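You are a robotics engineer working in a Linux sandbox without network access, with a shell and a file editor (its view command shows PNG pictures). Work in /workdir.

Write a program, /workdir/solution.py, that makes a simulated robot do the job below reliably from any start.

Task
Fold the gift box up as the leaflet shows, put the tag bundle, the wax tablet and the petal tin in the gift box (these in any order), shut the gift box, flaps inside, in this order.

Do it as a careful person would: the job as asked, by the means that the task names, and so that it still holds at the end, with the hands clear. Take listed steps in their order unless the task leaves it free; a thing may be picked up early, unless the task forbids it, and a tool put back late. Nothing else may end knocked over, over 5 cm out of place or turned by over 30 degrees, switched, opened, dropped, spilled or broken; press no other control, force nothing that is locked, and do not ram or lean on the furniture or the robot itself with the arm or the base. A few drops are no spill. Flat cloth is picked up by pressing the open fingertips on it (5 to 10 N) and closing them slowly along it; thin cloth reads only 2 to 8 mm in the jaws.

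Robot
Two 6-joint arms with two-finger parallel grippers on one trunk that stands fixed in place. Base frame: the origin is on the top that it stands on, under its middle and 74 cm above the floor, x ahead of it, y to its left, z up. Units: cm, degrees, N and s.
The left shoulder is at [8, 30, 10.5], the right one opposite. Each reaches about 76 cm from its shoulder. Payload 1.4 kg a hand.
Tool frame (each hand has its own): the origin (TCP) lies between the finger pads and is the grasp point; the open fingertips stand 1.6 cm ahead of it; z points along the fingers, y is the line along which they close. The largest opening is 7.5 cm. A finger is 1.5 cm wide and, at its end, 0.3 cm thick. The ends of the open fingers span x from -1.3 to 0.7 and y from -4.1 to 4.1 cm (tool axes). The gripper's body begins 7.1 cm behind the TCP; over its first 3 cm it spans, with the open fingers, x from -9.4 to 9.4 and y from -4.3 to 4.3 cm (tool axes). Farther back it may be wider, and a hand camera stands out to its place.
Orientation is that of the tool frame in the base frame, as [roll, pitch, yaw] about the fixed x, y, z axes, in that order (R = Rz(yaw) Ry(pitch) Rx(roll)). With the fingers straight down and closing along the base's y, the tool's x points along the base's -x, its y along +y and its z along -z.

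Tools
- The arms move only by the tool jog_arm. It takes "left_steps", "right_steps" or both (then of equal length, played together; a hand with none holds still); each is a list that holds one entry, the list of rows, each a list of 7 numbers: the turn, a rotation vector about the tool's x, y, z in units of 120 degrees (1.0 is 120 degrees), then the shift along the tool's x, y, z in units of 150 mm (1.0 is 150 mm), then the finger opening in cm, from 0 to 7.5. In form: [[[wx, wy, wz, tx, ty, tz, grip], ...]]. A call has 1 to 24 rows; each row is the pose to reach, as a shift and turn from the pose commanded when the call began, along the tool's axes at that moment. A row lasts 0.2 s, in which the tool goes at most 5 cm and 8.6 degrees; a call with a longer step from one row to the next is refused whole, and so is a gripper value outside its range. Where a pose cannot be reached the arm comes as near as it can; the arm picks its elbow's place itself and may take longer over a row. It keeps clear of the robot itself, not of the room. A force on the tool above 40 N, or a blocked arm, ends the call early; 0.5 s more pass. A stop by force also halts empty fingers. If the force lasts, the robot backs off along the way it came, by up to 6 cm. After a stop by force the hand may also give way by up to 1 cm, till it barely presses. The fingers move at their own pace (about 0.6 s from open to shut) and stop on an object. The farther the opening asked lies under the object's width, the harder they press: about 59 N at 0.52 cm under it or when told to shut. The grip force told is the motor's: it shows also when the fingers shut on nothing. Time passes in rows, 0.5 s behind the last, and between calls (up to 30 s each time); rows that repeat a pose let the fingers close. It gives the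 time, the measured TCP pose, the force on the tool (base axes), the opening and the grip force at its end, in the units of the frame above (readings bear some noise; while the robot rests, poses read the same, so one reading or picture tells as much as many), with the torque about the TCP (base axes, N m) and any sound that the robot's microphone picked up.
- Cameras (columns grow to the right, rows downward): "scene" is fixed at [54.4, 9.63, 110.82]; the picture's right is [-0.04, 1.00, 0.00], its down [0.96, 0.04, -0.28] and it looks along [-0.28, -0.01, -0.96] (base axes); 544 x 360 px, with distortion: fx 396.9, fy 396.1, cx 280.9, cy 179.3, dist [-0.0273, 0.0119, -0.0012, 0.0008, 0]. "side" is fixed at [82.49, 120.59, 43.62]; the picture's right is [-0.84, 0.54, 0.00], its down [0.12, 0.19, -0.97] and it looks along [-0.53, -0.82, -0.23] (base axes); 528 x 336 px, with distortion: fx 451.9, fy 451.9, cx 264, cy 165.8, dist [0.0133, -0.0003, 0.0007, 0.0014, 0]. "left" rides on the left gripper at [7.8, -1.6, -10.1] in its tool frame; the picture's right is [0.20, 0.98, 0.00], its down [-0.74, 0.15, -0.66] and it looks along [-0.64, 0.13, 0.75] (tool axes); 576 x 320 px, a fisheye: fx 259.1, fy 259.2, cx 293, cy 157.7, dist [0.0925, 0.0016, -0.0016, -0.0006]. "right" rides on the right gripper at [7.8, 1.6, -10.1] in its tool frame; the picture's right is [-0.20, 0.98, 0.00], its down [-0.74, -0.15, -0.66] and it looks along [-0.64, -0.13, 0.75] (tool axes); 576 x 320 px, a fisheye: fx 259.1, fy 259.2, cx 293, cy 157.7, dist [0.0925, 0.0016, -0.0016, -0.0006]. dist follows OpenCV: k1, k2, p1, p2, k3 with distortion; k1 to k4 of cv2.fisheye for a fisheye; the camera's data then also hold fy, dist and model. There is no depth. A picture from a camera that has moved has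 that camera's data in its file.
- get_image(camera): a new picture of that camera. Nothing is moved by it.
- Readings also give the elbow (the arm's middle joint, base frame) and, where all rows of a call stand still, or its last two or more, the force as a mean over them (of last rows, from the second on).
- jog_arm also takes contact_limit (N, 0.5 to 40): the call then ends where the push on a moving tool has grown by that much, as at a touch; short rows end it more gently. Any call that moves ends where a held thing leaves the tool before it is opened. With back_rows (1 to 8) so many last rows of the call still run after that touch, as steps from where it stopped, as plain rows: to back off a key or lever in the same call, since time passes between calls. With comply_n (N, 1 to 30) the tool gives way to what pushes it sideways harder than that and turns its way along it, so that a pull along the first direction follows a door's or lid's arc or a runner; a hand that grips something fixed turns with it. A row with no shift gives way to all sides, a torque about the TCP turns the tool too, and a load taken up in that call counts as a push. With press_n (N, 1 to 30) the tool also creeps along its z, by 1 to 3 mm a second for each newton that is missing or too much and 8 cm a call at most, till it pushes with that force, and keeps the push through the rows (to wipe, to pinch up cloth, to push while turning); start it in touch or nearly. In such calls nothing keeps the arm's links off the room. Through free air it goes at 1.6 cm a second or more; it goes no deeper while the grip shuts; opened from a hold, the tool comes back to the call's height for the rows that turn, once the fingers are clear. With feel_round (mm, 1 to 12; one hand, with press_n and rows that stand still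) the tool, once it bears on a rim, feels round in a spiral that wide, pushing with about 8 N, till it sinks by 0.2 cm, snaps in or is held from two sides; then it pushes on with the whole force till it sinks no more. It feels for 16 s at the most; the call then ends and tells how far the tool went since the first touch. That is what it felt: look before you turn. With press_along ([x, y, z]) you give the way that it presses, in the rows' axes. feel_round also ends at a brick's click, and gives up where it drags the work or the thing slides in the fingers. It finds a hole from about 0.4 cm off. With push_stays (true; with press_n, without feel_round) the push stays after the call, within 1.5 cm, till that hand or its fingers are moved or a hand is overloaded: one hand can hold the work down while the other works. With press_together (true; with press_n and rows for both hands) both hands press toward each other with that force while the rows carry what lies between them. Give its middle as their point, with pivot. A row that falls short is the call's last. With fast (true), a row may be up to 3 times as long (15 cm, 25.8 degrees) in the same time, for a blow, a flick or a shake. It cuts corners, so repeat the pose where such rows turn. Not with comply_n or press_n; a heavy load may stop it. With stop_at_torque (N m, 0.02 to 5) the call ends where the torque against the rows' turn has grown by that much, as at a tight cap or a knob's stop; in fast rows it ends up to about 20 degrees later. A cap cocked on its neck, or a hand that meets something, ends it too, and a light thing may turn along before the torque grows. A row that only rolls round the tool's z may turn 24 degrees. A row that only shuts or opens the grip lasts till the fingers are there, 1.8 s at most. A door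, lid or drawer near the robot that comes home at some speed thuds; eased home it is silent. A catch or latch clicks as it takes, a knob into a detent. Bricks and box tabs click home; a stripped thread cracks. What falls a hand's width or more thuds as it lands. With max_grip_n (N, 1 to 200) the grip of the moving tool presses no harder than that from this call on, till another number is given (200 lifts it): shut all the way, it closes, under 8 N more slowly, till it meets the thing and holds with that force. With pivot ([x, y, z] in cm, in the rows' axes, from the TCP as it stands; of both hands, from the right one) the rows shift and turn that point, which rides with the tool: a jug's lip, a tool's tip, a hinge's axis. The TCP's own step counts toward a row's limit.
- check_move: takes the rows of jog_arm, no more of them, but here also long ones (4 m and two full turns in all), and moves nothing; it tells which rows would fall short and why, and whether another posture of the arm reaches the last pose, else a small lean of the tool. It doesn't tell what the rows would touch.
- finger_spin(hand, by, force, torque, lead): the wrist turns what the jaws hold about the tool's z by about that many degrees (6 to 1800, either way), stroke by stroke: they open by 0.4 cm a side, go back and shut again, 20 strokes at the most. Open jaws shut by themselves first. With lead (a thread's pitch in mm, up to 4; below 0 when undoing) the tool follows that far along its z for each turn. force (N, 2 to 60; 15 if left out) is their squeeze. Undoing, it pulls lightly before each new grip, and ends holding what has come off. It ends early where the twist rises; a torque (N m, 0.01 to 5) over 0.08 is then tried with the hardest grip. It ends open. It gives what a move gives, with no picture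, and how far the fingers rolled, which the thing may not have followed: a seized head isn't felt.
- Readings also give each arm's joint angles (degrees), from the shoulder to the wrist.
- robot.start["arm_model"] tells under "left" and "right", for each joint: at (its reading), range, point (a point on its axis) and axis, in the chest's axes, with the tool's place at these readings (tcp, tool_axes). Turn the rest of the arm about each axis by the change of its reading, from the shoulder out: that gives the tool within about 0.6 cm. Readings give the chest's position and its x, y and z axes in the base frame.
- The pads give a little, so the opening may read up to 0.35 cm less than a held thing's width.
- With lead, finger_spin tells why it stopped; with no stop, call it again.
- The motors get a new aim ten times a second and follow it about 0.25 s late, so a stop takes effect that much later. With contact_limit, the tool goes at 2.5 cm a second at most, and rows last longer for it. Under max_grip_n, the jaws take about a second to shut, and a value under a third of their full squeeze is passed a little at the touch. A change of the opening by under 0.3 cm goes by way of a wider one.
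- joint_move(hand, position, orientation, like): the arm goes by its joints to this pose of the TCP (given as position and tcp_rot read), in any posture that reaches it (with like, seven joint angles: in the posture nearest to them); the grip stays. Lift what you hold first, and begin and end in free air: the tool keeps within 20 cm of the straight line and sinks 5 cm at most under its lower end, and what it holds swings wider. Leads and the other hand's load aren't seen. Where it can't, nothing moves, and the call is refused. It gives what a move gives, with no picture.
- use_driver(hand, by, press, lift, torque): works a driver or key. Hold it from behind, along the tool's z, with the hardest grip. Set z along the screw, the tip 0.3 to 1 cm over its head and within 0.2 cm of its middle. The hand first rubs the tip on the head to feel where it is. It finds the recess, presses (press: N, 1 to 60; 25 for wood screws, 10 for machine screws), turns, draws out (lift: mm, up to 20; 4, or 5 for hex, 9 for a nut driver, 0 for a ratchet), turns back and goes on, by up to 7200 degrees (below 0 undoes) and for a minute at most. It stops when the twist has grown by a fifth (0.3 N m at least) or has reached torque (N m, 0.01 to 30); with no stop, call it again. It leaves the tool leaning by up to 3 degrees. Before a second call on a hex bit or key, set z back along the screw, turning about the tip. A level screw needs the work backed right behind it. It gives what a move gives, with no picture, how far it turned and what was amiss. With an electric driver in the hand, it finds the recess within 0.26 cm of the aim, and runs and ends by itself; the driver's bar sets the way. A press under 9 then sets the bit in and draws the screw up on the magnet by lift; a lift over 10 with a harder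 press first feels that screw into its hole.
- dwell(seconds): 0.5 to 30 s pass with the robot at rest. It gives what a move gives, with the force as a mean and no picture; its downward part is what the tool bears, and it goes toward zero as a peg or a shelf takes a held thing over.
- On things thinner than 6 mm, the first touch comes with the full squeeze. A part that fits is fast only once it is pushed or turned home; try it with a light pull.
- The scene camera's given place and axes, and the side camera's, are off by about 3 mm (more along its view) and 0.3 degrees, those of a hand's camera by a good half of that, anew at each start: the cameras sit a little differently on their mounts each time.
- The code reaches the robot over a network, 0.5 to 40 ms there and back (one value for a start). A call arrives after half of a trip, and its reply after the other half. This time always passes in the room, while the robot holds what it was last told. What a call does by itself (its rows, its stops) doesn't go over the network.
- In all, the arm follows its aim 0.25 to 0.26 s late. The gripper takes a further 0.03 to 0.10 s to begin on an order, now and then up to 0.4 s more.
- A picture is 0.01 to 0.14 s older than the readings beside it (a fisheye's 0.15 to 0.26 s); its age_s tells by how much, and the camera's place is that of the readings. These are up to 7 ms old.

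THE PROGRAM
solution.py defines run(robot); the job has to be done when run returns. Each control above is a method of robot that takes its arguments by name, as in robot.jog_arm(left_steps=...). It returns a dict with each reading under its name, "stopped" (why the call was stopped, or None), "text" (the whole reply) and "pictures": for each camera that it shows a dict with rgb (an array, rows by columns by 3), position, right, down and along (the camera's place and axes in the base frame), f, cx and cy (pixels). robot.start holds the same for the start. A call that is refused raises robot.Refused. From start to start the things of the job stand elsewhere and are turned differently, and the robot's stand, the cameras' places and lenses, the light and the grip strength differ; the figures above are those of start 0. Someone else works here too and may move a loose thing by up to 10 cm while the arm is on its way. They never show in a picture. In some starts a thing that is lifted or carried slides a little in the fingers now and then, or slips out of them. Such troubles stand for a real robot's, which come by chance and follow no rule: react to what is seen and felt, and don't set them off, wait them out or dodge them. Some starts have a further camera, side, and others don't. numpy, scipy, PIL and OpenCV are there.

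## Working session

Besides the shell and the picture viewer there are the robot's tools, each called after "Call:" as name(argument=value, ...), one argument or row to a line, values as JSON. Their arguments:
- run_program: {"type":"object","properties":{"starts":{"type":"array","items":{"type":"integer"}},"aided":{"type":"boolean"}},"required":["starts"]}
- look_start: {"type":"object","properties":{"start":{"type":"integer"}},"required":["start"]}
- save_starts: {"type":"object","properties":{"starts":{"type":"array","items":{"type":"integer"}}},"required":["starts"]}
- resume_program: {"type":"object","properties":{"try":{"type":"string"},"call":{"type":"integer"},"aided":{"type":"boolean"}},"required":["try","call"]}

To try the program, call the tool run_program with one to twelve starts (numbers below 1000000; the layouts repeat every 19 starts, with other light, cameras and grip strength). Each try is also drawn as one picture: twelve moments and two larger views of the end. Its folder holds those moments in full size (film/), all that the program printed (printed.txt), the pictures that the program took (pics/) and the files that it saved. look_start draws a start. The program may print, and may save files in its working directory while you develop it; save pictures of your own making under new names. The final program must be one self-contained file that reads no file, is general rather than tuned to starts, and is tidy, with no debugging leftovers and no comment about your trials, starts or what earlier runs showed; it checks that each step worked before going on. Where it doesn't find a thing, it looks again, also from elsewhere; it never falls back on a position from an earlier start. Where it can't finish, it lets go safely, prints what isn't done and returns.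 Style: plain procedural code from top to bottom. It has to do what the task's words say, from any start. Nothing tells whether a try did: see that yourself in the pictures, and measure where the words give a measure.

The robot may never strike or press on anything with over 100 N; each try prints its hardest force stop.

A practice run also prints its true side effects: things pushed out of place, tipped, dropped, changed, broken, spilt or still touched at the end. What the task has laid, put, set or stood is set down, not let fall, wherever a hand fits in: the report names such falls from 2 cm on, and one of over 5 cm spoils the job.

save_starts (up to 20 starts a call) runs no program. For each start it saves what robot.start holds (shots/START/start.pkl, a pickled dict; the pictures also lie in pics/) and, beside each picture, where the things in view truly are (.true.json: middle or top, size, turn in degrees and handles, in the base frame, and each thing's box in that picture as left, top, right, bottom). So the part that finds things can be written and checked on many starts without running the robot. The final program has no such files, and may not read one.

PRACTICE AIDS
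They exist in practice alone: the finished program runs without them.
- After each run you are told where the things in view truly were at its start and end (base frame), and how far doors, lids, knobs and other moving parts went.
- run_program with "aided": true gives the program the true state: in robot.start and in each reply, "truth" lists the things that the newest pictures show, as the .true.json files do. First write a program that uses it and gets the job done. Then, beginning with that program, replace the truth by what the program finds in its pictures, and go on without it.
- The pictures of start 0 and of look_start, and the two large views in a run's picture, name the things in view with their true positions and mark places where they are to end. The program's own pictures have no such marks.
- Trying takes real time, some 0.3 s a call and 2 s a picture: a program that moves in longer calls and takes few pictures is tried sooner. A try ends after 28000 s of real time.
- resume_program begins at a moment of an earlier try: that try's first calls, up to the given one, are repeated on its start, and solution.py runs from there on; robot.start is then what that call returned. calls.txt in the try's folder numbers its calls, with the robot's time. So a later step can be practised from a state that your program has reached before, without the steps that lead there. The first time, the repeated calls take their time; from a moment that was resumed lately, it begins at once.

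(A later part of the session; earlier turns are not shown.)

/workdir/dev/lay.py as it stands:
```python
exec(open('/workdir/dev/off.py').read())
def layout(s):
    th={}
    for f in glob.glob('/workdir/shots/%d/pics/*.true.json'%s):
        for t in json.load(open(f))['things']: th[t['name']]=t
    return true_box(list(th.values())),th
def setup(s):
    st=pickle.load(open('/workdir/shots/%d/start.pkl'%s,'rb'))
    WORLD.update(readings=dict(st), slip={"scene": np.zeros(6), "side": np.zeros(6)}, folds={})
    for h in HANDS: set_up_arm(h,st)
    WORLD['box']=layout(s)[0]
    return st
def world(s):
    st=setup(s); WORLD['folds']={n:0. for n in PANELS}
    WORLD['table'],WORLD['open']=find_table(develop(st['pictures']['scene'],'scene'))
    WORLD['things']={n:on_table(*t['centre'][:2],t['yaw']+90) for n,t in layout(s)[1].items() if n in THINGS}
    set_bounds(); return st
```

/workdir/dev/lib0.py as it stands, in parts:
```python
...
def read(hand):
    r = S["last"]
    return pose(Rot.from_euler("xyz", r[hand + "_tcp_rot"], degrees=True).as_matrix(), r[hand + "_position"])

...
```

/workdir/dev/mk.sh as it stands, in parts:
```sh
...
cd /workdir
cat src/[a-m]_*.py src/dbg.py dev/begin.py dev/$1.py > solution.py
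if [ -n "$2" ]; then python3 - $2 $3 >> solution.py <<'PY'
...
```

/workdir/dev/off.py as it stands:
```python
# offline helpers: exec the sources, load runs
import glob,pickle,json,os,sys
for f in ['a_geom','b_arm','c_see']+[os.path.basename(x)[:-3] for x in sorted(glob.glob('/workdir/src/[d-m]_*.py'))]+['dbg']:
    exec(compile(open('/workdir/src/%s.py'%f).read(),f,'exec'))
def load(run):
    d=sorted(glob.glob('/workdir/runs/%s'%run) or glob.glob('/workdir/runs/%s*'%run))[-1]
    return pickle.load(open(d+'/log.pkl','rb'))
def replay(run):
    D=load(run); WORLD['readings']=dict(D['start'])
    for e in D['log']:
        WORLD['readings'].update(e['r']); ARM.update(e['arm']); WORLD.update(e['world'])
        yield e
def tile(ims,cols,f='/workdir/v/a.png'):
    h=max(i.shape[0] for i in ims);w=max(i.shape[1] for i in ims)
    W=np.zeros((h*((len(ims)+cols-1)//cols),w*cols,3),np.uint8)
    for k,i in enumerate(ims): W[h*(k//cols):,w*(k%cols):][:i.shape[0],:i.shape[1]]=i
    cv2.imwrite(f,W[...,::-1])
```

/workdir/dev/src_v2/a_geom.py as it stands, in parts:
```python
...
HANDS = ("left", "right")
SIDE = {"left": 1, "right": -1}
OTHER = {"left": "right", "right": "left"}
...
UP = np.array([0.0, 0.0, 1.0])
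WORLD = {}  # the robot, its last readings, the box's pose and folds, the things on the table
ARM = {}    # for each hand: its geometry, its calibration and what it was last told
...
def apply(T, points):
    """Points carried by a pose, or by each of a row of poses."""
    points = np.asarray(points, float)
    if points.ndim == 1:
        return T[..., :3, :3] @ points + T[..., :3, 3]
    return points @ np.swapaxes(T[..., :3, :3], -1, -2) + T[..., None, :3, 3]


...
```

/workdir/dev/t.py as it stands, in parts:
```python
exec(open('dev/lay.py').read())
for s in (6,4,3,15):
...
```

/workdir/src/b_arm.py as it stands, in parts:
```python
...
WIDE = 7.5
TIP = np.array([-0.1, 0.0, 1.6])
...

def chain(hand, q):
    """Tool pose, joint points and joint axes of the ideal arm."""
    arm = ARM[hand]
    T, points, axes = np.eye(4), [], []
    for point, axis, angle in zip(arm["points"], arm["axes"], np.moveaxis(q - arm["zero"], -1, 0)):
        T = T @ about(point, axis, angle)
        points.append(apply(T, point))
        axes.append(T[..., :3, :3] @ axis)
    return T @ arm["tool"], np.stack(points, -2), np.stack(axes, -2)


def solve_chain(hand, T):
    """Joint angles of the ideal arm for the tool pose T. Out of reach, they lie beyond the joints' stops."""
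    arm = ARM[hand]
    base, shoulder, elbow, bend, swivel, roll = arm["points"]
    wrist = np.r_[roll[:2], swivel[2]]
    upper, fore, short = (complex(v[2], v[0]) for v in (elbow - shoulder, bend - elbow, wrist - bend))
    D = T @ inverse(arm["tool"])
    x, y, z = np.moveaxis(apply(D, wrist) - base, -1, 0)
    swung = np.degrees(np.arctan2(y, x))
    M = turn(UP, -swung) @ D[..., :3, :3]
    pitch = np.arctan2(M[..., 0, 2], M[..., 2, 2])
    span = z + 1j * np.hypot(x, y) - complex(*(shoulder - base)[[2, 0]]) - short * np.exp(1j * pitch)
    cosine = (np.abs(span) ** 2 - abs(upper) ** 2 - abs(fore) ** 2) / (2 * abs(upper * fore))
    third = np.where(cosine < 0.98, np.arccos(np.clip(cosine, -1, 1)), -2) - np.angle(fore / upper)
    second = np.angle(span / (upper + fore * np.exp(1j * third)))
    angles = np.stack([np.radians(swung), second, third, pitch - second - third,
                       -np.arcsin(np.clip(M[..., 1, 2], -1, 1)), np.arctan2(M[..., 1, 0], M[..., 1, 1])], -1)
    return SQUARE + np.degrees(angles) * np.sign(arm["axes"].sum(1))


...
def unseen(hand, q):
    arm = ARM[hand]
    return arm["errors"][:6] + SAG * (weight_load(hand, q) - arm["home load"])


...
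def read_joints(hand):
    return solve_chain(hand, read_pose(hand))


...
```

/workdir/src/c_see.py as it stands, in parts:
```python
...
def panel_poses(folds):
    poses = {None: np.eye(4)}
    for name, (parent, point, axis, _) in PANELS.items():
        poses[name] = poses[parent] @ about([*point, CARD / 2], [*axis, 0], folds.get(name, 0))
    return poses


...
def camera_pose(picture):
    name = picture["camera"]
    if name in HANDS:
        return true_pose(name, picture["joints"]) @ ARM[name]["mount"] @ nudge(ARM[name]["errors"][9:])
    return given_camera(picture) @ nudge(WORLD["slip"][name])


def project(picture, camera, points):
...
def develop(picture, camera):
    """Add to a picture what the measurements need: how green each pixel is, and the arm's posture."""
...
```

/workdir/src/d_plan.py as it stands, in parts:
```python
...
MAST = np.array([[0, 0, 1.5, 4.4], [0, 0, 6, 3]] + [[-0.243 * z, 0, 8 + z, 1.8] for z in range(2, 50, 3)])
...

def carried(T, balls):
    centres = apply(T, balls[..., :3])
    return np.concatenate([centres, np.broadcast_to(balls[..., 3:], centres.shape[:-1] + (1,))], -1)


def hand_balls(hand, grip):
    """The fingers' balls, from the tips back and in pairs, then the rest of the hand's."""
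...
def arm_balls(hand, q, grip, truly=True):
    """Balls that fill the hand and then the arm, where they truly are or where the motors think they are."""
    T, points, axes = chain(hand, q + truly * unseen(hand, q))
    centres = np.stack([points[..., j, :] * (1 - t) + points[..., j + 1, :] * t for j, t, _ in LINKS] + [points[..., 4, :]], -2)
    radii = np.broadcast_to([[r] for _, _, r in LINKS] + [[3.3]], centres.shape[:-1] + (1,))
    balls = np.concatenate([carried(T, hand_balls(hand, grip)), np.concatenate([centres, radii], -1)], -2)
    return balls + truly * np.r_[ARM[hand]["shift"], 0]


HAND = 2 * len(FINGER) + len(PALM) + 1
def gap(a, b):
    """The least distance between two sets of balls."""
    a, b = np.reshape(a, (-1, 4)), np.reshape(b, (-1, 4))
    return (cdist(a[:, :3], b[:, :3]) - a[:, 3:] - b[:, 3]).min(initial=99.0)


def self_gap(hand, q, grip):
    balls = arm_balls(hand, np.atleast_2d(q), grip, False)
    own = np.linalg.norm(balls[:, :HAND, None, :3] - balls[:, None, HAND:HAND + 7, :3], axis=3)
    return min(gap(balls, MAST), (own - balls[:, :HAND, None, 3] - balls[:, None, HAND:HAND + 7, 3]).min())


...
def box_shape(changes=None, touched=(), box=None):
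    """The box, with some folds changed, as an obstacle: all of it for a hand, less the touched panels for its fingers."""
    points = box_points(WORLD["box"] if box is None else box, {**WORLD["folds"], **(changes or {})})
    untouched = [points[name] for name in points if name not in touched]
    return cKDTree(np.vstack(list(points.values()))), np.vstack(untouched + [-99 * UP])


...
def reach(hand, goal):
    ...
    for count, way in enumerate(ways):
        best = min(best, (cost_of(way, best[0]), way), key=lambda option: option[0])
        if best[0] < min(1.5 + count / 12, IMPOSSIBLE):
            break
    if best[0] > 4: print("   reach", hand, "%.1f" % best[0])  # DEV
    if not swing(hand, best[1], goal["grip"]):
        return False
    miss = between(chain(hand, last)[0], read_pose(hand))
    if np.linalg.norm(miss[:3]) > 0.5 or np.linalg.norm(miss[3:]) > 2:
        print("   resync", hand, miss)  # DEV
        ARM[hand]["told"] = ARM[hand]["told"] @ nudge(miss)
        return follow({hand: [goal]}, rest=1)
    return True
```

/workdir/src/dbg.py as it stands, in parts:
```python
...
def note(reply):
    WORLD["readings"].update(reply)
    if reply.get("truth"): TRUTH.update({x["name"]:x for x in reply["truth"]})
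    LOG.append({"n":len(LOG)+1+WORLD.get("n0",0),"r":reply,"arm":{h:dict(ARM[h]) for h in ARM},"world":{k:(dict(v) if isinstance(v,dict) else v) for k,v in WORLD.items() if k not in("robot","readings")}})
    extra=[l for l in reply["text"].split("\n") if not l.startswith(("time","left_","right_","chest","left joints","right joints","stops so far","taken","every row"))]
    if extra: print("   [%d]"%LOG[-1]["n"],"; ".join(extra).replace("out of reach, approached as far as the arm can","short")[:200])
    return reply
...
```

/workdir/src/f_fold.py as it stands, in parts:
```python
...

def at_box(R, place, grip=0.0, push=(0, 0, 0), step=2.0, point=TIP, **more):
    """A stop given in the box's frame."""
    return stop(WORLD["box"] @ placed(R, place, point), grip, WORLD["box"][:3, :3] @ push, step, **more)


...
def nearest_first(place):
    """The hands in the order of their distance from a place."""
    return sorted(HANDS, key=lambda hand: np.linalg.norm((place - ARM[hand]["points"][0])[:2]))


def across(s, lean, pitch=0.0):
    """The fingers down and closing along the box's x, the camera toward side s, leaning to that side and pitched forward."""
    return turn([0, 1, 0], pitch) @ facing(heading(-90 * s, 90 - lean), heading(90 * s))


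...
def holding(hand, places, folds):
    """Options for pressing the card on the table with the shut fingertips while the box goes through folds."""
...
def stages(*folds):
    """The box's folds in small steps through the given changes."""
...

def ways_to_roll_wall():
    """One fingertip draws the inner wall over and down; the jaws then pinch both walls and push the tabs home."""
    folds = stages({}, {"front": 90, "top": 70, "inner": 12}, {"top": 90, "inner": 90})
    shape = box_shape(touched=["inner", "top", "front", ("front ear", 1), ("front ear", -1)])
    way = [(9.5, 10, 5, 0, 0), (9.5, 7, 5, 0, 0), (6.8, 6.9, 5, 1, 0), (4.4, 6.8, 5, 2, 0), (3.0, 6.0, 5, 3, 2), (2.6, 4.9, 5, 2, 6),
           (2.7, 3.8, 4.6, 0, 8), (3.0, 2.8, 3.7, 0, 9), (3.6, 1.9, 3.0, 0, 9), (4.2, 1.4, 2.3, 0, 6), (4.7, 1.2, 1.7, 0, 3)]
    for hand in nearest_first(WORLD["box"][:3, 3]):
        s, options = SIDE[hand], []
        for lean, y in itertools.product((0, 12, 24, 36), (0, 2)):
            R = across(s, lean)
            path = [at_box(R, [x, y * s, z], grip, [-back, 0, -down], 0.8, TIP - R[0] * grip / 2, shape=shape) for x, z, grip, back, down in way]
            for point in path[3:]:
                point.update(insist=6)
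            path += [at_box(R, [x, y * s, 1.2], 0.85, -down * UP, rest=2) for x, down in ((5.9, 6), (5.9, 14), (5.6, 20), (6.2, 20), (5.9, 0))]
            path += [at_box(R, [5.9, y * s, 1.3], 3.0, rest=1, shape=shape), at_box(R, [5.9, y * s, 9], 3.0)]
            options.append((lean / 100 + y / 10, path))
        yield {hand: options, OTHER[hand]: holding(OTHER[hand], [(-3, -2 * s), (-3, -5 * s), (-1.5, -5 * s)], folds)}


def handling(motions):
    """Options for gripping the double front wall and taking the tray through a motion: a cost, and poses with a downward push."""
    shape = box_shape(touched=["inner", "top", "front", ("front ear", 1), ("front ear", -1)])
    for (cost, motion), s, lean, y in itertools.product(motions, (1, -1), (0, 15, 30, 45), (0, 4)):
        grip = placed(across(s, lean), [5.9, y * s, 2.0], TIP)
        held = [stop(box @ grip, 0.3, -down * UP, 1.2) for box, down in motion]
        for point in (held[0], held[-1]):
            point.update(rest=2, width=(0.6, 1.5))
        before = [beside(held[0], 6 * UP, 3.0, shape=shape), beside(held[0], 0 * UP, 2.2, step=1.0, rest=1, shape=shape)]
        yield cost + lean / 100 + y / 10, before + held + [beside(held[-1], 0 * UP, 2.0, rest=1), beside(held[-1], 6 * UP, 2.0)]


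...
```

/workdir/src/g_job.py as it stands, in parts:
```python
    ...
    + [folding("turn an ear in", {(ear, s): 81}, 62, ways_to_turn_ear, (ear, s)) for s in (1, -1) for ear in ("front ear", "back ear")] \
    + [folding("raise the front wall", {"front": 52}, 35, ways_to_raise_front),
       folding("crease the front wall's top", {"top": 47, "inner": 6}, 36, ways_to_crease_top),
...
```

```bash
cd /workdir && cut -c1-150 runs/028*/printed.txt | tail -16; cut -c1-150 runs/027*/printed.txt | tail -9; python3 - <<'E'
exec(open('dev/off.py').read())
for e in replay('038'):
    if e['n'] in (26,27,28): print(e['n'],read_joints('right'),self_gap('right',read_joints('right'),7.5))
    if e['n']==134:
        a,b=[arm_balls(h,read_joints(h),0) for h in HANDS]; D=cdist(a[:,:3],b[:,:3])-a[:,3:]-b[:,3]
        print([read_joints(h) for h in HANDS],HAND)
        for k in np.argsort(D.ravel())[:4]:
            i,j=np.unravel_index(k,D.shape); print(i,j,D[i,j],a[i],b[j])
        D=D[HAND:]; i,j=np.unravel_index(D.argmin(),D.shape); print(i+HAND,j,D[i,j],a[HAND+i],b[j])
E
ls runs/038*/pics | head -50 | grep png | tr '\n' ' '
```

```text
[201]   i [-0. -0.  1.]: FE+=95 FE-=94 BE+=68 BE-=77 S+=78 S-=79 FW=86 WT=54 IW=6 | r tip(6.8 -0.1 6.5) d(-0.1 -0.1 -0.3) F(8 4 2) w4.97
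[202]   i [-0. -0.  1.]: FE+=104 FE-=104 S+=81 S-=81 FW=92 WT=57 IW=10 | r tip(5.6 -0.0 6.0) d(0.1 -0.0 -0.0) F(9 2 4) w4.96
[203]   i [-0.  1. -1.]: S+=82 S-=82 WT=59 IW=18 | r tip(5.4 -0.1 5.4) d(0.3 -0.1 0.5) F(7 1 8) w4.96
[204]   i [-1.  0.  2.]: FE+=92 FE-=93 S+=90 S-=90 FW=91 WT=98 IW=20 | r tip(5.0 -0.3 2.8) d(-0.0 -0.3 -1.0) F(2 1 7) w4.61
[205]   i [-1.  0.  3.]: FE+=91 FE-=92 WT=99 IW=36 | r tip(4.8 -0.3 2.2) d(-0.1 -0.3 -0.6) F(9 2 4) w3.13
[206]   i [-1.  1.  4.]: FE-=91 WT=98 IW=41 | r tip(4.8 -0.4 1.6) d(-0.2 -0.4 -0.3) F(2 -1 7) w3.32
[207]   i [-1.  1.  3.]: IW=57 | r tip(5.4 -0.3 1.5) d(0.0 -0.3 0.1) F(-7 -7 2) w2.24
[208]   i [-0.  2.  2.]: S+=89 S-=89 WT=86 IW=74 | r tip(5.5 -0.2 1.6) d(-0.0 -0.2 0.4) F(-5 -5 1) w1.86
[210] pinch: FE+=90 FE-=90 BE+=68 BE-=77 S+=88 S-=88 FW=90 WT=80 IW=101 | r tip(6.0 -0.3 1.5) d(0.1 -0.4 0.3) F(-4 -4 6) w0.94
   [212] heard: click, click
[212] down: WT=82 IW=98 | r tip(5.9 -0.4 0.4) d(-0.0 -0.4 -0.8) F(2 -0 13) w0.95
[213] down: | r tip(5.7 -0.5 0.0) d(0.2 -0.6 -1.2) F(5 1 14) w0.94
[214] down: | r tip(6.0 -0.7 0.0) d(-0.2 -0.8 -1.2) F(-3 -1 10) w0.93
[215] down: | r tip(5.8 -0.6 -0.1) d(-0.2 -0.7 -1.2) F(4 2 18) w0.93
[216] open: IW=96 | r tip(6.0 0.1 0.9) d(0.1 -0.0 -0.4) F(-1 -1 -3) w2.98
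[219] off: FE+=90 FE-=90 BE+=68 BE-=77 S+=89 S-=89 FW=89 WT=83 IW=96
[203]   i [-0.  1. -1.]: WT=59 IW=17 | r tip(5.4 -0.1 5.4) d(0.4 -0.1 0.5) F(8 3 9) w4.97
[204]   i [-1.  0.  2.]: FE+=91 FE-=92 S+=90 S-=90 FW=91 WT=98 IW=21 | r tip(4.9 -0.2 2.7) d(-0.0 -0.2 -1.1) F(1 0 6) w4.63
[205]   i [-1.  0.  3.]: FE-=91 IW=27 | r tip(4.5 -0.2 2.3) d(-0.3 -0.2 -0.5) F(6 2 7) w3.73
[206]   i [-1.  1.  3.]: FE-=90 IW=43 | r tip(5.0 -0.3 1.8) d(0.0 -0.3 -0.0) F(1 1 9) w2.90
[207]   i [-1.  1.  3.]: FE+=90 IW=57 | r tip(5.4 -0.1 1.7) d(0.1 -0.1 0.3) F(-5 -5 4) w2.21
[208]   i [-0.  1.  1.]: S+=89 S-=89 WT=87 IW=73 | r tip(5.4 -0.0 1.8) d(-0.0 -0.0 0.6) F(-6 -7 1) w1.86
[210] pinch: FE+=90 FE-=90 BE+=68 BE-=77 S+=88 S-=88 FW=90 WT=69 IW=111 | r tip(6.1 -0.1 1.9) d(0.3 -0.2 0.6) F(-4 -4 2) w0.85
[212] open: FW=88 WT=71 IW=86 | r tip(5.8 0.2 1.7) d(-0.0 0.1 0.4) F(-4 -3 3) w3.04
[215] off: FE+=82 FE-=83 BE+=68 BE-=77 S+=83 S-=83 FW=53 WT=55 IW=57
26 [ 59.35   6.95 105.93  75.66  84.41  -7.81] 7.121809089415141
27 [102.4  -11.65 118.84  73.66 129.21  -1.03] 2.070118200514522
28 [ 34.33  -1.48 123.83  66.26  65.47  29.77] 9.761896404165428
[array([ 63.26,  14.61, 108.53,  66.7 ,  93.77, -32.71]), array([ 52.9 , -20.3 , 154.26,  18.37,  53.25, -90.17])] 33
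23 24 4.383054762735535 [19.28 -0.43 11.26  1.8 ] [16.18 -7.45 11.25  1.5 ]
45 45 4.47459786024819 [21.61 -1.91 19.45  3.3 ] [ 18.68 -12.48  17.88   3.3 ]
21 24 4.568859704587733 [16.32  0.11 11.05  1.5 ] [16.18 -7.45 11.25  1.5 ]
21 21 4.577620931130879 [16.32  0.11 11.05  1.5 ] [13.23 -6.5  13.1   1.5 ]
45 45 4.47459786024819 [21.61 -1.91 19.45  3.3 ] [ 18.68 -12.48  17.88   3.3 ]
000_left.png 000_right.png 000_scene.png 000_side.png 003_scene.png 007_left.png 010_left.png 012_left.png 015_left.png 017_left.png 020_left.png 021_scene.png 026_right.png 030_right.png 033_right.png 039_right.png 042_right.png 043_scene.png 047_left.png 055_left.png 058_scene.png 062_left.png 063_right.png 070_left.png 071_right.png 
```

```bash
cd /workdir && python3 - <<'E'
exec(open('dev/off.py').read())
ims=[]
def draw(p,box):
    im=cv2.resize(p['rgb'],None,fx=3,fy=3,interpolation=cv2.INTER_CUBIC); C=camera_pose(p)
    for h in HANDS:
        for *c,r in arm_balls(h,read_joints(h),7.5)[18:]:
            u=project(p,C,c); d=(c-C[:3,3])@C[:3,2]
            cv2.circle(im,tuple(int(x*3+1) for x in u),int(3*p['f']*r/d),(255,0,0),1)
    x,y,w,h=box; return im[3*y:3*(y+h),3*x:3*(x+w)]
first=True
for e in replay('038'):
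    if e['n'] in (21,): ims.append(draw(develop(e['r']['pictures']['scene'],'scene'),(220,100,260,240)))
    if e['n']==134: print(e['r']['text'][:700]); print(arm_balls('left',read_joints('left'),0)[-4:],arm_balls('right',read_joints('right'),0)[-7:])
exec(open('dev/lay.py').read())
st=world(0); ims.append(draw(develop(st['pictures']['side'],'side'),(150,40,260,240)))
tile(ims,2)
E
```

```text
Traceback (most recent call last):
  File "<stdin>", line 12, in <module>
KeyError: 'scene'
```

View /workdir/v/a.png

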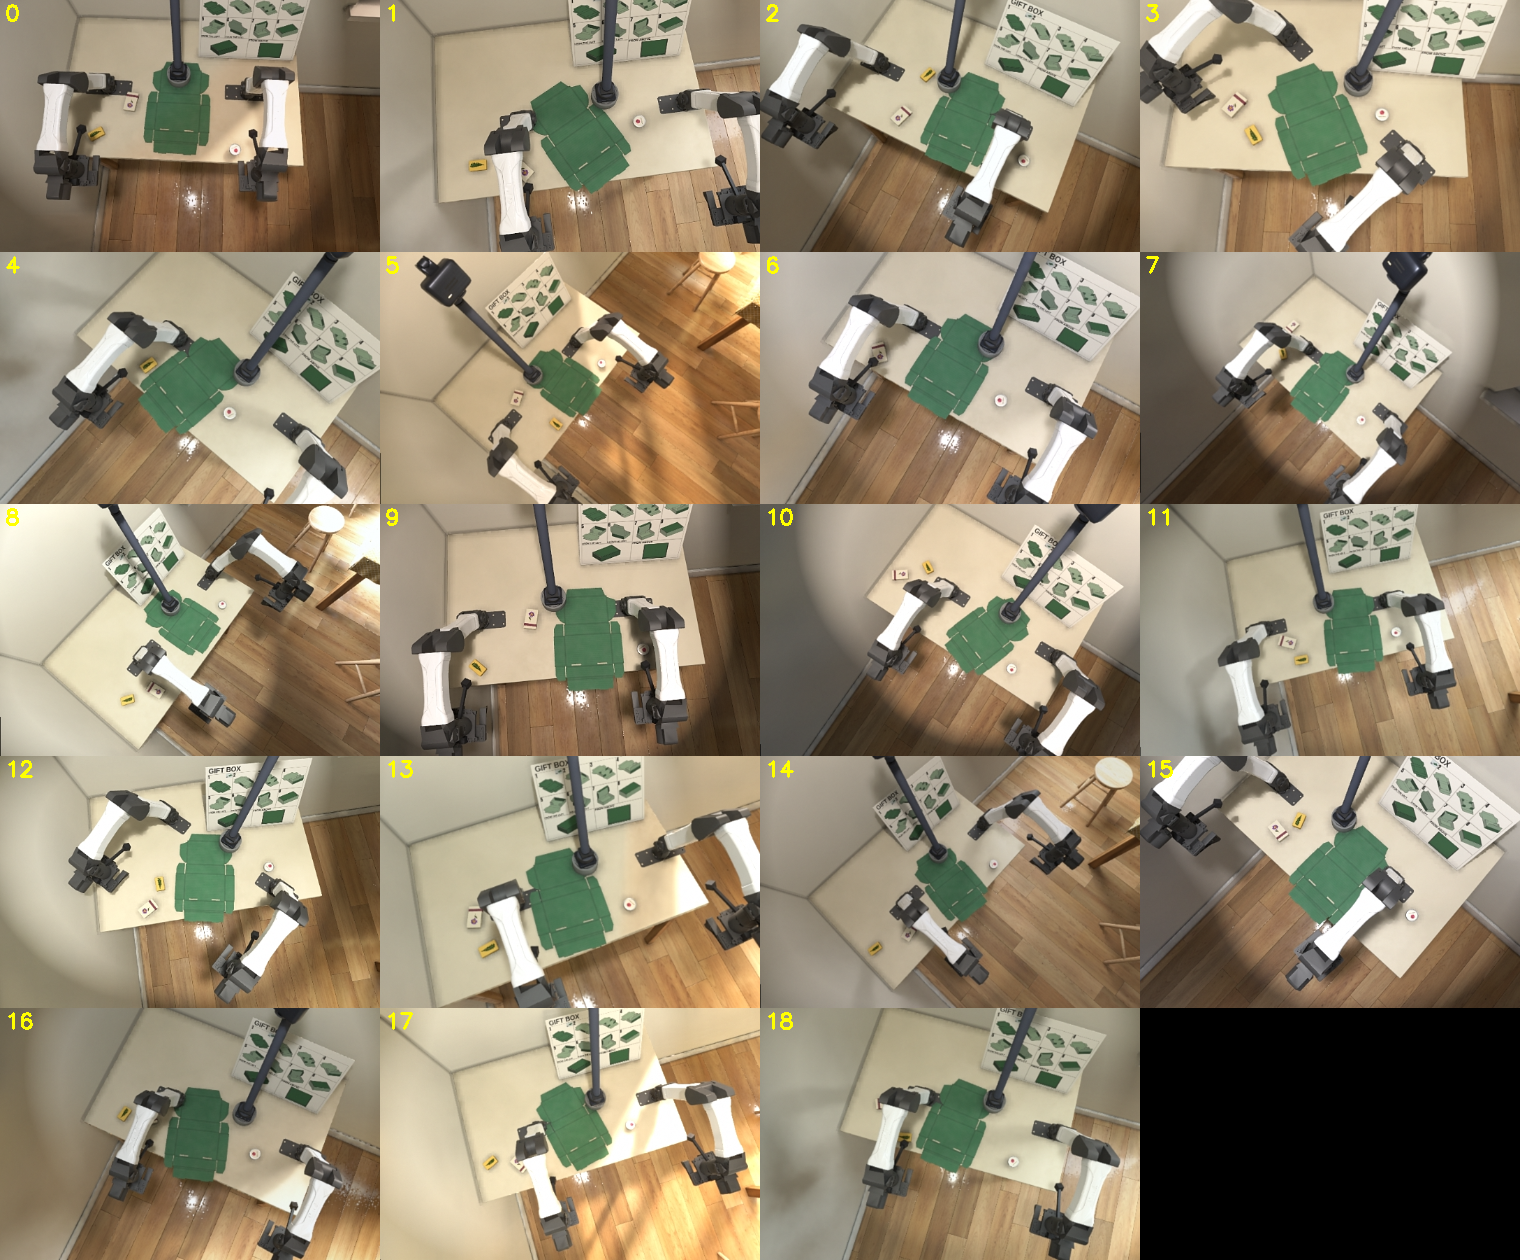

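```bash
cd /workdir && cat > dev/ov.py <<'E'
def draw(p,box,z=3):
    im=cv2.resize(p['rgb'],None,fx=z,fy=z,interpolation=cv2.INTER_CUBIC); C=camera_pose(p)
    for h in HANDS:
        for *c,r in arm_balls(h,read_joints(h),ARM[h]['grip'])[18:]:
            u=project(p,C,c); d=(c-C[:3,3])@C[:3,2]
            cv2.circle(im,tuple(int(x*z+1) for x in u),int(z*p['f']*r/d),(255,0,0),1)
    x,y,w,h=box; return im[z*y:z*(y+h),z*x:z*(x+w)]
E
python3 - <<'E'
exec(open('dev/lay.py').read()); exec(open('dev/ov.py').read())
ims=[]
for e in replay('038'):
    if e['n'] in range(15,36) and 'scene' in e['r'].get('pictures',{}) and len(ims)<1: ims.append(draw(develop(e['r']['pictures']['scene'],'scene'),(220,100,260,200)))
    if e['n']==134: print(e['r']['text'][:700]); print(arm_balls('left',read_joints('left'),0)[-4:],arm_balls('right',read_joints('right'),0)[-7:])
st=world(0); ims.append(draw(develop(st['pictures']['side'],'side'),(150,60,260,200)))
tile(ims,2)
E
```

```text
time: 372.7
left_position: [20.22, 9.46, 4.85]
left_tcp_rot: [-177.8, -10.3, 83.5]
left_wrist_force: [2.4, -5.2, -0.4]
left_wrist_torque: [0.13, -0.36, -0.11]
left_width: 0.21
left_finger_force: 60.0
left_joint angles: [63.3, 14.6, 0.0, 108.5, 66.8, 93.8, -32.6]
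left_elbow: [9.72, 22.42, 36.04]
right_position: [16.25, -5.8, 1.91]
right_tcp_rot: [-146.7, 31.9, -17.8]
right_wrist_force: [-1.2, 0.7, 4.5]
right_wrist_torque: [-0.12, 0.12, -0.01]
right_width: 0.0
right_finger_force: 41.3
right_joint angles: [52.9, -20.3, 0.0, 154.3, 18.3, 53.2, -90.1]
right_elbow: [1.92, -35.77, 35.44]
left joints allow a turn about the tool's z of: [80.0, -160.0]
the left forearm leant on something, up to 40 N
c
[[16.15  9.05 30.64  4.  ]
 [18.28  4.78 29.01  4.  ]
 [20.41  0.5  27.39  3.7 ]
 [21.61 -1.91 19.45  3.3 ]] [[  1.45 -35.67  35.03   4.5 ]
 [  4.06 -32.15  32.52   4.  ]
 [  6.67 -28.64  30.01   4.  ]
 [  9.28 -25.13  27.51   4.  ]
 [ 11.89 -21.61  25.     4.  ]
 [ 14.5  -18.1   22.49   3.7 ]
 [ 18.68 -12.48  17.88   3.3 ]]
```

View /workdir/v/a.png

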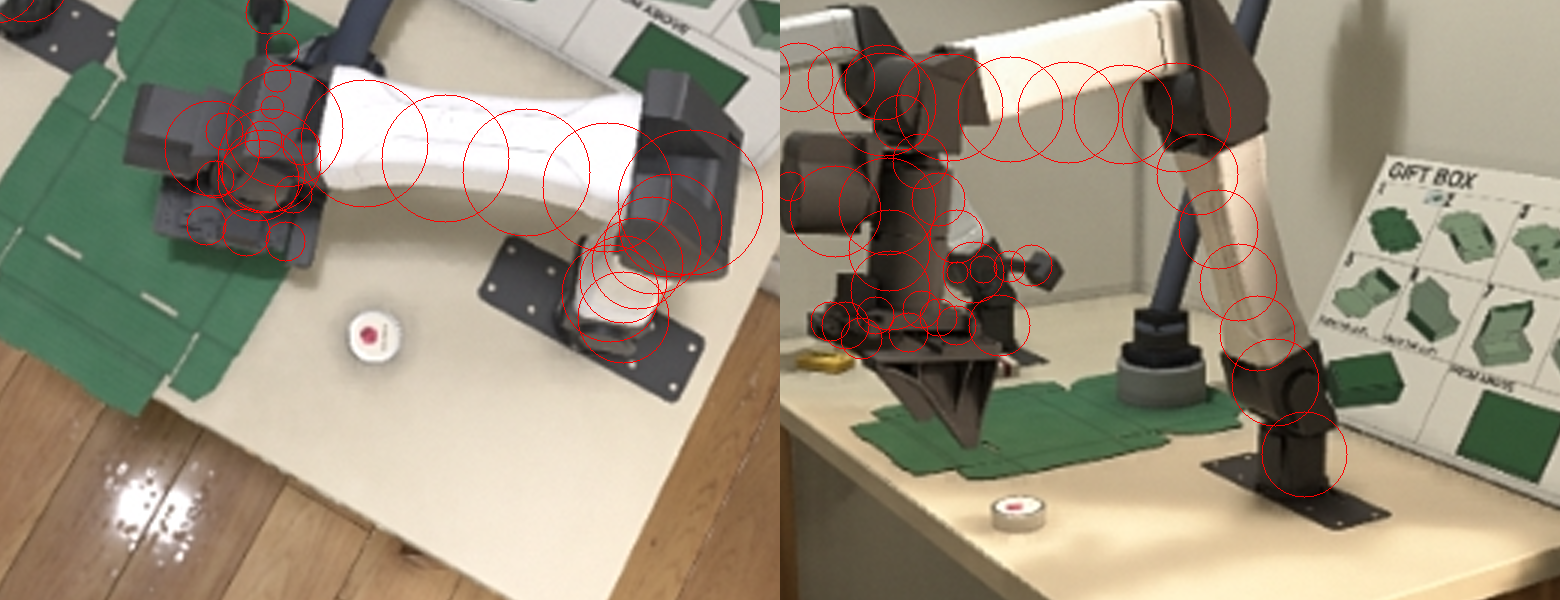

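```bash
cd /workdir && python3 - <<'E'
s=open('src/b_arm.py').read()
a=s.index('def chain'); b=s.index('def solve_chain')
s=s[:a]+'''def link_motions(hand, q):
    """How each link of the ideal arm has moved from the square posture."""
    arm = ARM[hand]
    return list(itertools.accumulate(map(about, arm["points"], arm["axes"], np.moveaxis(q - arm["zero"], -1, 0)), np.matmul))


def chain(hand, q):
    """Tool pose, joint points and joint axes of the ideal arm."""
    arm, links = ARM[hand], link_motions(hand, q)
    return (links[-1] @ arm["tool"], np.stack([apply(T, point) for T, point in zip(links, arm["points"])], -2),
            np.stack([T[..., :3, :3] @ axis for T, axis in zip(links, arm["axes"])], -2))


'''+s[b:]
open('src/b_arm.py','w').write(s)
exec(open('dev/lay.py').read()); st=world(0)
A=ARM['left']; print(A['points'],A['axes'],A['tool'])
E
```

```text
[[ 6.02 29.98  6.4 ]
 [ 8.02 29.98 10.49]
 [ 8.02 29.98 36.9 ]
 [32.52 29.98 42.89]
 [36.47 29.98 35.49]
 [32.52 29.98 31.96]] [[ 0.  0. -1.]
 [ 0.  1.  0.]
 [ 0.  1.  0.]
 [ 0.  1.  0.]
 [ 1. -0.  0.]
 [-0.  0.  1.]] [[-1.    0.    0.   28.12]
 [ 0.    1.   -0.   29.98]
 [-0.   -0.   -1.   18.87]
 [ 0.    0.    0.    1.  ]]
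```

```bash
cd /workdir && python3 - <<'E'
s=open('src/d_plan.py').read()
a=s.index('LINKS = '); b=s.index('def carried')
s=s[:a]+'''# Balls that fill the shoulder, upper arm, forearm and wrist in the square posture, from the arm's foot.
LINKS = [np.array([[x, 0, z, radius] for x, z, radius in balls]) for balls in (
    [(0, 3, 4), (2, 10.5, 4.3)], [(2, z, 3.4) for z in (16, 21, 26, 31)],
    [(2, 37, 4.5), (2.5, 42, 4.7), (7, 43, 4), (11, 43, 3.5), (15, 43, 3.5), (19, 43, 3.5), (23, 43, 4), (26.5, 43, 4.3)],
    [(30.5, 38, 3.6), (30.5, 35.5, 3.3), (33.8, 35.5, 3.7)])]


'''+s[b:]
a=s.index('    T, points, axes = chain(hand, q + truly'); b=s.index('    return balls + truly')
s=s[:a]+'''    links, foot = link_motions(hand, q + truly * unseen(hand, q)), np.r_[ARM[hand]["points"][0, :2], 0, 0]
    balls = np.concatenate([carried(links[-1] @ ARM[hand]["tool"], hand_balls(hand, grip))]
                           + [carried(T, own + foot) for T, own in zip(links, LINKS)], -2)
'''+s[b:]
s=s.replace("HAND:HAND + 7","HAND:HAND + 11")
open('src/d_plan.py','w').write(s)
exec(open('dev/lay.py').read()); exec(open('dev/ov.py').read())
ims=[]
for e in replay('038'):
    if e['n'] in range(15,36) and 'scene' in e['r'].get('pictures',{}) and len(ims)<1: ims.append(draw(develop(e['r']['pictures']['scene'],'scene'),(220,100,260,200),2))
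    if e['n'] in (26,27): print(e['n'],read_joints('right'),self_gap('right',read_joints('right'),7.5),gap(arm_balls('right',read_joints('right'),7.5),MAST))
    if e['n']==134: print(gap(*[arm_balls(h,read_joints(h),0) for h in HANDS]))
st=world(0); ims.append(draw(develop(st['pictures']['side'],'side'),(110,30,260,200),2))
tile(ims,2)
E
```

```text
26 [ 59.35   6.95 105.93  75.66  84.41  -7.81] 7.134703682636898 12.182646961159803
27 [102.4  -11.65 118.84  73.66 129.21  -1.03] -0.6639058761256129 -0.4988232304615059
-1.5053274861041013
```

View /workdir/v/a.png

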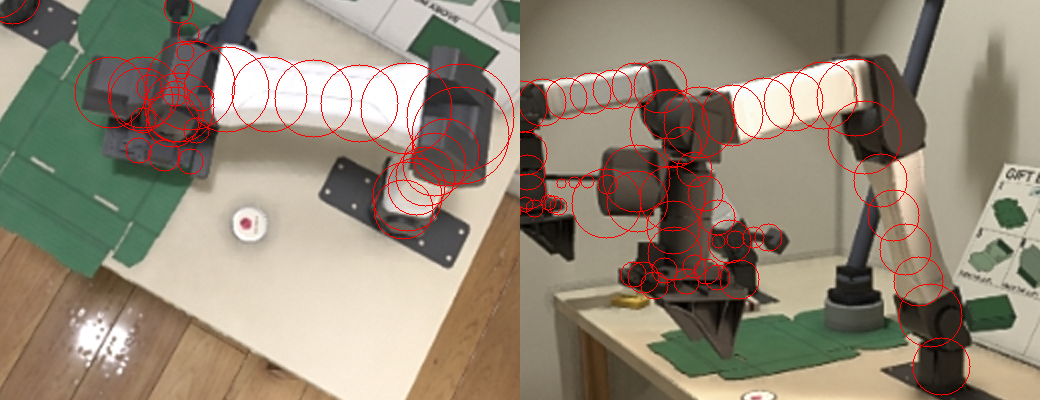

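```bash
cd /workdir && python3 - <<'E'
s=open('src/d_plan.py').read()
s=s.replace("(2.5, 42, 4.7)","(3, 42.5, 5.4)").replace("np.linalg.norm(miss[:3]) > 0.5 or np.linalg.norm(miss[3:]) > 2:","np.linalg.norm(miss[:3]) > 0.8 or np.linalg.norm(miss[3:]) > 2:")
open('src/d_plan.py','w').write(s)
s=open('src/f_fold.py').read()
a=s.index('def ways_to_roll_wall'); b=s.index('def handling')
s=s[:a]+'''def ways_to_roll_wall():
    """One fingertip draws the inner wall over and down; the jaws then pinch both walls, and slide down them to push the tabs home."""
    folds = stages({}, {"front": 90, "top": 70}, {"top": 90, "inner": 90})
    shape = box_shape(touched=FRONT_WALL)
    way = [(9.5, 10, 5, 0, 0), (9.5, 7, 5, 0, 0), (6.8, 6.9, 5, 1, 0), (4.4, 6.8, 5, 2, 0), (3.0, 6.0, 5, 3, 2), (2.6, 4.9, 5, 2, 6)]
    if WORLD["folds"]["inner"] > 25:
        x, _, z = apply(panel_poses(WORLD["folds"])["front"], [9.6, 0, 0])
        way = [(x - 4.8, 10, WIDE, 0, 0), (x - 4.8, max(z, 1), WIDE, 0, 0), (1.5, 2.8, 7, 2, 0), (-0.4, 3.4, 7, 4, 0), (0.2, 3.9, 6.4, 4, 0)]
    way += [(2.7, 3.8, 4.6, 0, 8), (3.0, 2.8, 3.7, 0, 9), (3.6, 1.9, 3.0, 0, 9), (4.2, 1.4, 2.3, 0, 6), (4.7, 1.1, 1.7, 0, 3)]
    pinch = [(5.9, 1.2, 0.2, 0), (5.5, 1.2, 0.2, 0), (6.3, 1.2, 0.2, 0), (5.9, 1.2, 0.87, 0), (5.9, 0.7, 0.87, 12),
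             (5.6, 0.5, 0.87, 18), (6.2, 0.5, 0.87, 18), (5.9, 0.6, 0.87, 0), (5.8, 0.8, 1.4, 0), (5.8, 1.5, 1.4, 0)]
    for hand in nearest_first(WORLD["box"][:3, 3]):
        s, options = SIDE[hand], []
        for lean, y in itertools.product((0, 12, 24, 36), (0, 2)):
            R = across(s, lean)
            path = [at_box(R, [x, y * s, z], grip, [-back, 0, -down], 0.8, TIP - R[0] * grip / 2, shape=shape) for x, z, grip, back, down in way]
            for point in path[3:]:
                point.update(insist=6)
            path += [at_box(R, [x, y * s, z], grip, -down * UP, rest=1) for x, z, grip, down in pinch + pinch[:-2]]
            path += [at_box(R, [5.9, y * s, 1.3], 3.0, rest=1, shape=shape), at_box(R, [5.9, y * s, 9], 3.0)]
            options.append((lean / 100 + y / 10, path))
        yield {hand: options, OTHER[hand]: holding(OTHER[hand], [(-3, -2 * s), (-3, -5 * s), (-1.5, -5 * s)], folds)}


'''+s[b:]
s=s.replace('''touched=["inner", "top", "front", ("front ear", 1), ("front ear", -1)]''','touched=FRONT_WALL')
s=s.replace('''def at_box(''','''FRONT_WALL = ["inner", "top", "front", ("front ear", 1), ("front ear", -1)]


def at_box(''',1)
open('src/f_fold.py','w').write(s)
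s=open('src/g_job.py').read()
s=s.replace('{"front": 52}, 35','{"front": 52, "top": 1}, 38')
open('src/g_job.py','w').write(s)
s=open('src/dbg.py').read()
s=s.replace('"stops so far",','"stops so far","hardest press",')
open('src/dbg.py','w').write(s)
E
export OMP_NUM_THREADS=1 OPENBLAS_NUM_THREADS=1; python3 dev/dry.py 6 > /tmp/a.txt 2>&1 & python3 dev/dry.py 3 > /tmp/b.txt 2>&1; wait; cat /tmp/a.txt /tmp/b.txt; sed -n 245,256p runs/038*/calls.txt | cut -c1-80; dev/mk.sh aid 038 250
```

```text
== START 6
raise a side inf;    rehearse [29.3  1.5] -0 [0.2 0.2 0.5 1.1 0.5 1.8 0.1 2.3 1.7]
move petal tin 1.8l; move box withi 0.4l; raise a side 0.2l; raise a side 0.2r; turn an ear in 0.5l; turn an ear in 1.1l; turn an ear in 0.5r; turn an ear in 1.8r; raise front wa 0.1l; crease front w 2.3r; lock inner wal 1.7l; raise back wal 1.7l; turn a wing in 2.5l; turn a wing in inf;    rehearse [22. -4.] -85 [1.8]
   rehearse [22.  3.] 85 [2.3]
move box withi 0.5r; turn a wing in 1.8l; turn flap in inf;    rehearse [22. -4.] -120 [2.]
move box withi 0.4r; turn flap in 2.0l; put tag bundle 1.2r; put wax tablet 2.1r; put petal tin  inf;    rehearse [22. -4.] 0 [1.1]
move box withi 1.4r; put petal tin  1.1l; shut lid inf;    rehearse [22. -4.] -85 [0.6]
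move box withi 1.4r; shut lid 0.6l; 
RESULT 6 True 50s 298
== START 3
raise a side inf;    rehearse [29.47 11.41] 45 [1.7 1.7 0.3 0.6 1.8 2.3 0.3 2.3 1.2]
move box withi 0.4l; raise a side 1.7l; raise a side 1.7r; turn an ear in 0.3l; turn an ear in 0.6l; turn an ear in 1.8l; turn an ear in 2.3l; raise front wa 0.3l; crease front w 2.3l; lock inner wal 1.2l; raise back wal 2.2l; turn a wing in 2.4r; turn a wing in 1.5r; turn flap in 2.5l; put tag bundle inf;    rehearse [22. -4.] -85 [1.3 1.2 2.4]
move box withi 0.6l; put tag bundle 1.3r; put wax tablet 1.2r; put petal tin  2.4l; shut lid 0.6l; 
RESULT 3 True 35s 268
245 670.3 s jog_arm
246 670.3 s get_image
247 670.3 s get_image
248 674.5 s jog_arm
249 677.8 s jog_arm
250 677.8 s get_image
251 683.9 s jog_arm
252 684.8 s jog_arm
253 688.7 s jog_arm
254 688.7 s get_image
255 688.8 s get_image
256 692.6 s jog_arm
```

Call:
resume_program(
  try="038_start6",
  call=250,
  aided=true,
)

```text
start 6: the program ran to its end; ended at 1253 s after 248 calls; force stops 0; side effects: none; picture: runs/039_start6/film.png
truly, at the start (base frame, cm): gift box middle [18.5, -9.0, 0.2], turned 89.0 degrees; tag bundle middle [24.5, -36.4, 0.8], turned -45.0 degrees; gift box inside top [18.3, -9.0, 0.3], turned 89.0 degrees; wax tablet middle [17.9, -48.0, 0.8], turned -111.0 degrees; petal tin middle [17.5, 13.9, 0.9], turned -156.0 degrees; gift box left front ear middle [26.8, -20.5, 0.2], turned to -0.0 degrees (shut 90.0, open 0.0); gift box inner wall middle [31.8, -9.3, 0.2], turned to -0.0 degrees (shut 90.0, open 0.0); gift box wall top middle [29.4, -9.3, 0.2], turned to -0.0 degrees (shut 90.0, open 0.0); gift box left side middle [18.2, -20.3, 0.2], turned to 0.0 degrees (shut 90.0, open 0.0);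 gift box front wall middle [26.9, -9.2, 0.2], turned to -0.0 degrees (shut 90.0, open 0.0); gift box right front ear middle [27.3, 2.1, 0.2], turned to -0.0 degrees (shut 90.0, open 0.0); gift box left back ear middle [9.8, -20.1, 0.2], turned to 0.0 degrees (shut 90.0, open 0.0); gift box right side middle [18.7, 2.3, 0.2], turned to 0.0 degrees (shut 90.0, open 0.0); gift box back wall middle [10.0, -8.8, 0.2], turned to -0.0 degrees (shut 90.0, open 0.0); gift box left lid wing middle [1.6, -18.9, 0.2], turned to 0.0 degrees (shut 90.0, open 0.0); gift box right back ear middle [10.4, 2.5, 0.2], turned to 0.0 degrees (shut 90.0, open 0.0)
truly, at the end (base frame, cm): gift box middle [15.2, 15.0, 0.2], turned -161.0 degrees; tag bundle middle [10.7, 13.1, 1.1], turned -161.0 degrees; gift box inside top [15.2, 14.8, 0.3], turned -161.0 degrees; wax tablet middle [20.1, 17.2, 1.1], turned -159.0 degrees; petal tin middle [15.6, 15.2, 1.2], turned -160.0 degrees; gift box left side middle [23.9, 18.0, 2.3], turned to 88.4 degrees (shut 90.0, open 0.0); gift box left front ear middle [19.3, 22.7, 2.4], turned to 89.5 degrees (shut 90.0, open 0.0); gift box left back ear middle [23.6, 11.3, 2.4], turned to 83.0 degrees (shut 90.0, open 0.0); gift box left lid wing middle [28.4, 3.9, 6.2], turned to 85.4 degrees (shut 90.0, open 0.0); gift box wall top middle [13.2, 20.6, 4.5], turned to 77.3 degrees (shut 90.0, open 0.0); gift box inner wall middle [13.3, 20.2, 2.5], turned to 101.5 degrees (shut 90.0, open 0.0); gift box front wall middle [13.1, 20.9, 2.3], turned to 89.5 degrees (shut 90.0, open 0.0); gift box lid flap middle [21.8, -4.0, 8.9], turned to 73.8 degrees (shut 90.0, open 0.0); gift box back wall middle [17.9, 7.2, 1.1], turned to 26.1 degrees (shut 90.0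, open 0.0); gift box lid middle [20.2, 0.5, 4.6], turned to 0.7 degrees (shut 90.0, open 0.0); gift box right front ear middle [7.1, 18.4, 2.4], turned to 89.5 degrees (shut 90.0, open 0.0)
truly, parts that move: gift box left front ear turns from 90 (shut) to 0 (open) degrees: -0 at the start, -7.1 to 140.7 on the way, 89.5 at the end; gift box inner wall turns from 90 (shut) to 0 (open) degrees: -0 at the start, -0 to 110.2 on the way, 101.5 at the end; gift box wall top turns from 90 (shut) to 0 (open) degrees: -0 at the start, -0 to 98.3 on the way, 77.3 at the end; gift box left side turns from 90 (shut) to 0 (open) degrees: 0 at the start, 0 to 137.8 on the way, 88.4 at the end; gift box front wall turns from 90 (shut) to 0 (open) degrees: -0 at the start, -0.2 to 91.9 on the way, 89.5 at the end; gift box right front ear turns from 90 (shut) to 0 (open) degrees: -0 at the start, -9.8 to 139.8 on the way, 89.5 at the end; gift box left back ear turns from 90 (shut) to 0 (open) degrees: 0 at the start, -7 to 139.5 on the way, 83 at the end; gift box right side turns from 90 (shut) to 0 (open) degrees: 0 at the start, 0 to 139 on the way, 88.6 at the end
 | l tip(1.6 1.2 4.5) d(-0.8 -0.2 0.7) F(-4 -2 1)
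[479]   6: box(5.9 -1.5 -9.9) tilt7 | r tip(-12.2 -0.2 8.9) d(0.5 0.5 0.1) F(-3 -2 2) w2.06 | l tip(-0.2 1.3 4.5) d(-0.8 -0.3 0.7) F(-0 -1 1)
[480]   7: box(11.2 -2.5 -10.4) BE+=85 BE-=84 BW=44 LID=3 | r tip(-17.4 -0.2 6.7) d(-0.1 0.5 -1.0) F(-2 0 2) w3.03 | l tip(-5.4 1.5 4.0) d(-0.6 -0.1 0.2) F(1 -0 1)
[481]   8: box(12.9 -2.8 -11.2) BW=40 | r tip(-18.6 -0.2 5.4) d(-0.1 0.6 -0.8) F(-3 -0 3) w4.02 | l tip(-7.2 1.3 4.2) d(-0.6 -0.3 0.4) F(-5 -0 0)
[482]   9: box(13.7 -3.0 -10.9) | r tip(-19.2 -0.6 5.0) d(-0.1 0.1 -0.2) F(-3 0 4) w5.51 | l tip(-7.9 1.6 4.1) d(-0.5 0.0 0.3) F(-3 -3 1)
[483]   10: box(14.4 -3.0 -10.9) | r tip(-19.5 -0.7 4.8) d(-0.1 0.0 -0.2) F(-2 -1 2) w6.82 | l tip(-8.1 1.4 3.8) d(0.0 -0.1 -0.0) F(-3 0 -0)
[484]   11: box(15.5 -3.1 -10.5) | r tip(-19.6 -0.7 4.9) d(-0.2 -0.3 -0.0) F(-1 -5 0) w6.82 | l tip(-8.7 1.6 3.5) d(0.5 0.2 -0.3) F(-2 -0 -0)
[485]   12: box(15.5 -3.2 -10.5) BW=41 | r tip(-19.6 -0.6 5.2) d(-0.1 -0.2 0.3) F(-1 -4 -0) w6.82 | l tip(-8.8 1.6 3.5) d(0.5 0.1 -0.3) F(-2 -0 -1)
[486]   16: box(15.6 -3.2 -10.8) BW=40 LID=2 | r tip(-20.0 -0.7 4.7) d(-0.4 -0.2 -0.2) F(-0 1 1) w6.82 | l tip(-6.9 2.1 4.7) d(2.1 0.7 -1.9) F(5 -0 -2)
[487]   18: box(16.0 -3.2 -11.4) | r tip(-20.0 -0.6 4.7) d(-0.0 0.1 -0.2) F(-2 1 -1) w6.82 | l tip(-12.5 0.7 7.2) d(-1.1 -0.2 0.9) F(4 0 -2)
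[488]   19: box(17.1 -3.3 -12.7) BE+=84 BE-=83 BW=37 | r tip(-20.7 -0.7 4.4) d(0.2 0.6 -0.2) F(-2 0 -5) w6.70 | l tip(-12.8 0.3 5.7) d(-0.4 -0.3 0.1) F(1 1 2)
[489]   20: box(17.9 -3.4 -12.8) BW=33 | r tip(-21.8 -0.8 3.7) d(-0.1 0.6 -0.7) F(-3 3 -1) w6.62 | l tip(-13.3 0.6 5.5) d(-0.3 0.0 0.3) F(-4 -2 1)
[490]   23: box(17.9 -3.5 -13.1) BW=29 LID=1 | r tip(-22.7 0.1 3.0) d(-1.0 1.6 -1.4) F(-2 3 0) w6.62 | l tip(-14.4 0.3 8.5) d(0.2 0.1 -0.5) F(5 -1 -3)
[491]   25: box(19.2 -3.7 -14.0) BW=17 LID=5 FLAP=78 | r tip(-24.3 0.1 2.0) d(-1.4 2.0 -1.9) F(-4 4 -2) w6.36 | l tip(-13.8 0.3 2.5) d(1.9 0.3 -2.3) F(-2 1 6)
[493]   27: box(19.3 -3.8 -12.2) BW=26 LID=1 FLAP=74 | r tip(-24.3 -1.2 10.0) d(-0.2 0.1 0.1) F(2 2 -4) w6.37 | l tip(-16.0 0.6 11.2) d(-0.2 0.1 0.2) F(-0 -2 -4)
[498] after shut the lid: FE+=90 FE-=90 BE-=83 S-=88 FW=90 WT=77 IW=102 BW=26 FLAP=74 W-=85
PLAN shut the lid inf
   rehearse [22. -4.] -120 [0.9]
PLAN move the box within reach 22.89 | r az-90 dip60 cam90 joints 0.8 itself 0.2 things 0.4 | l az-109 dip70 cam68 joints 1.5 | gap -3.2
Not done: could not shut the lid.
RESULT False
cpu 23 calls 248 time 1253
```

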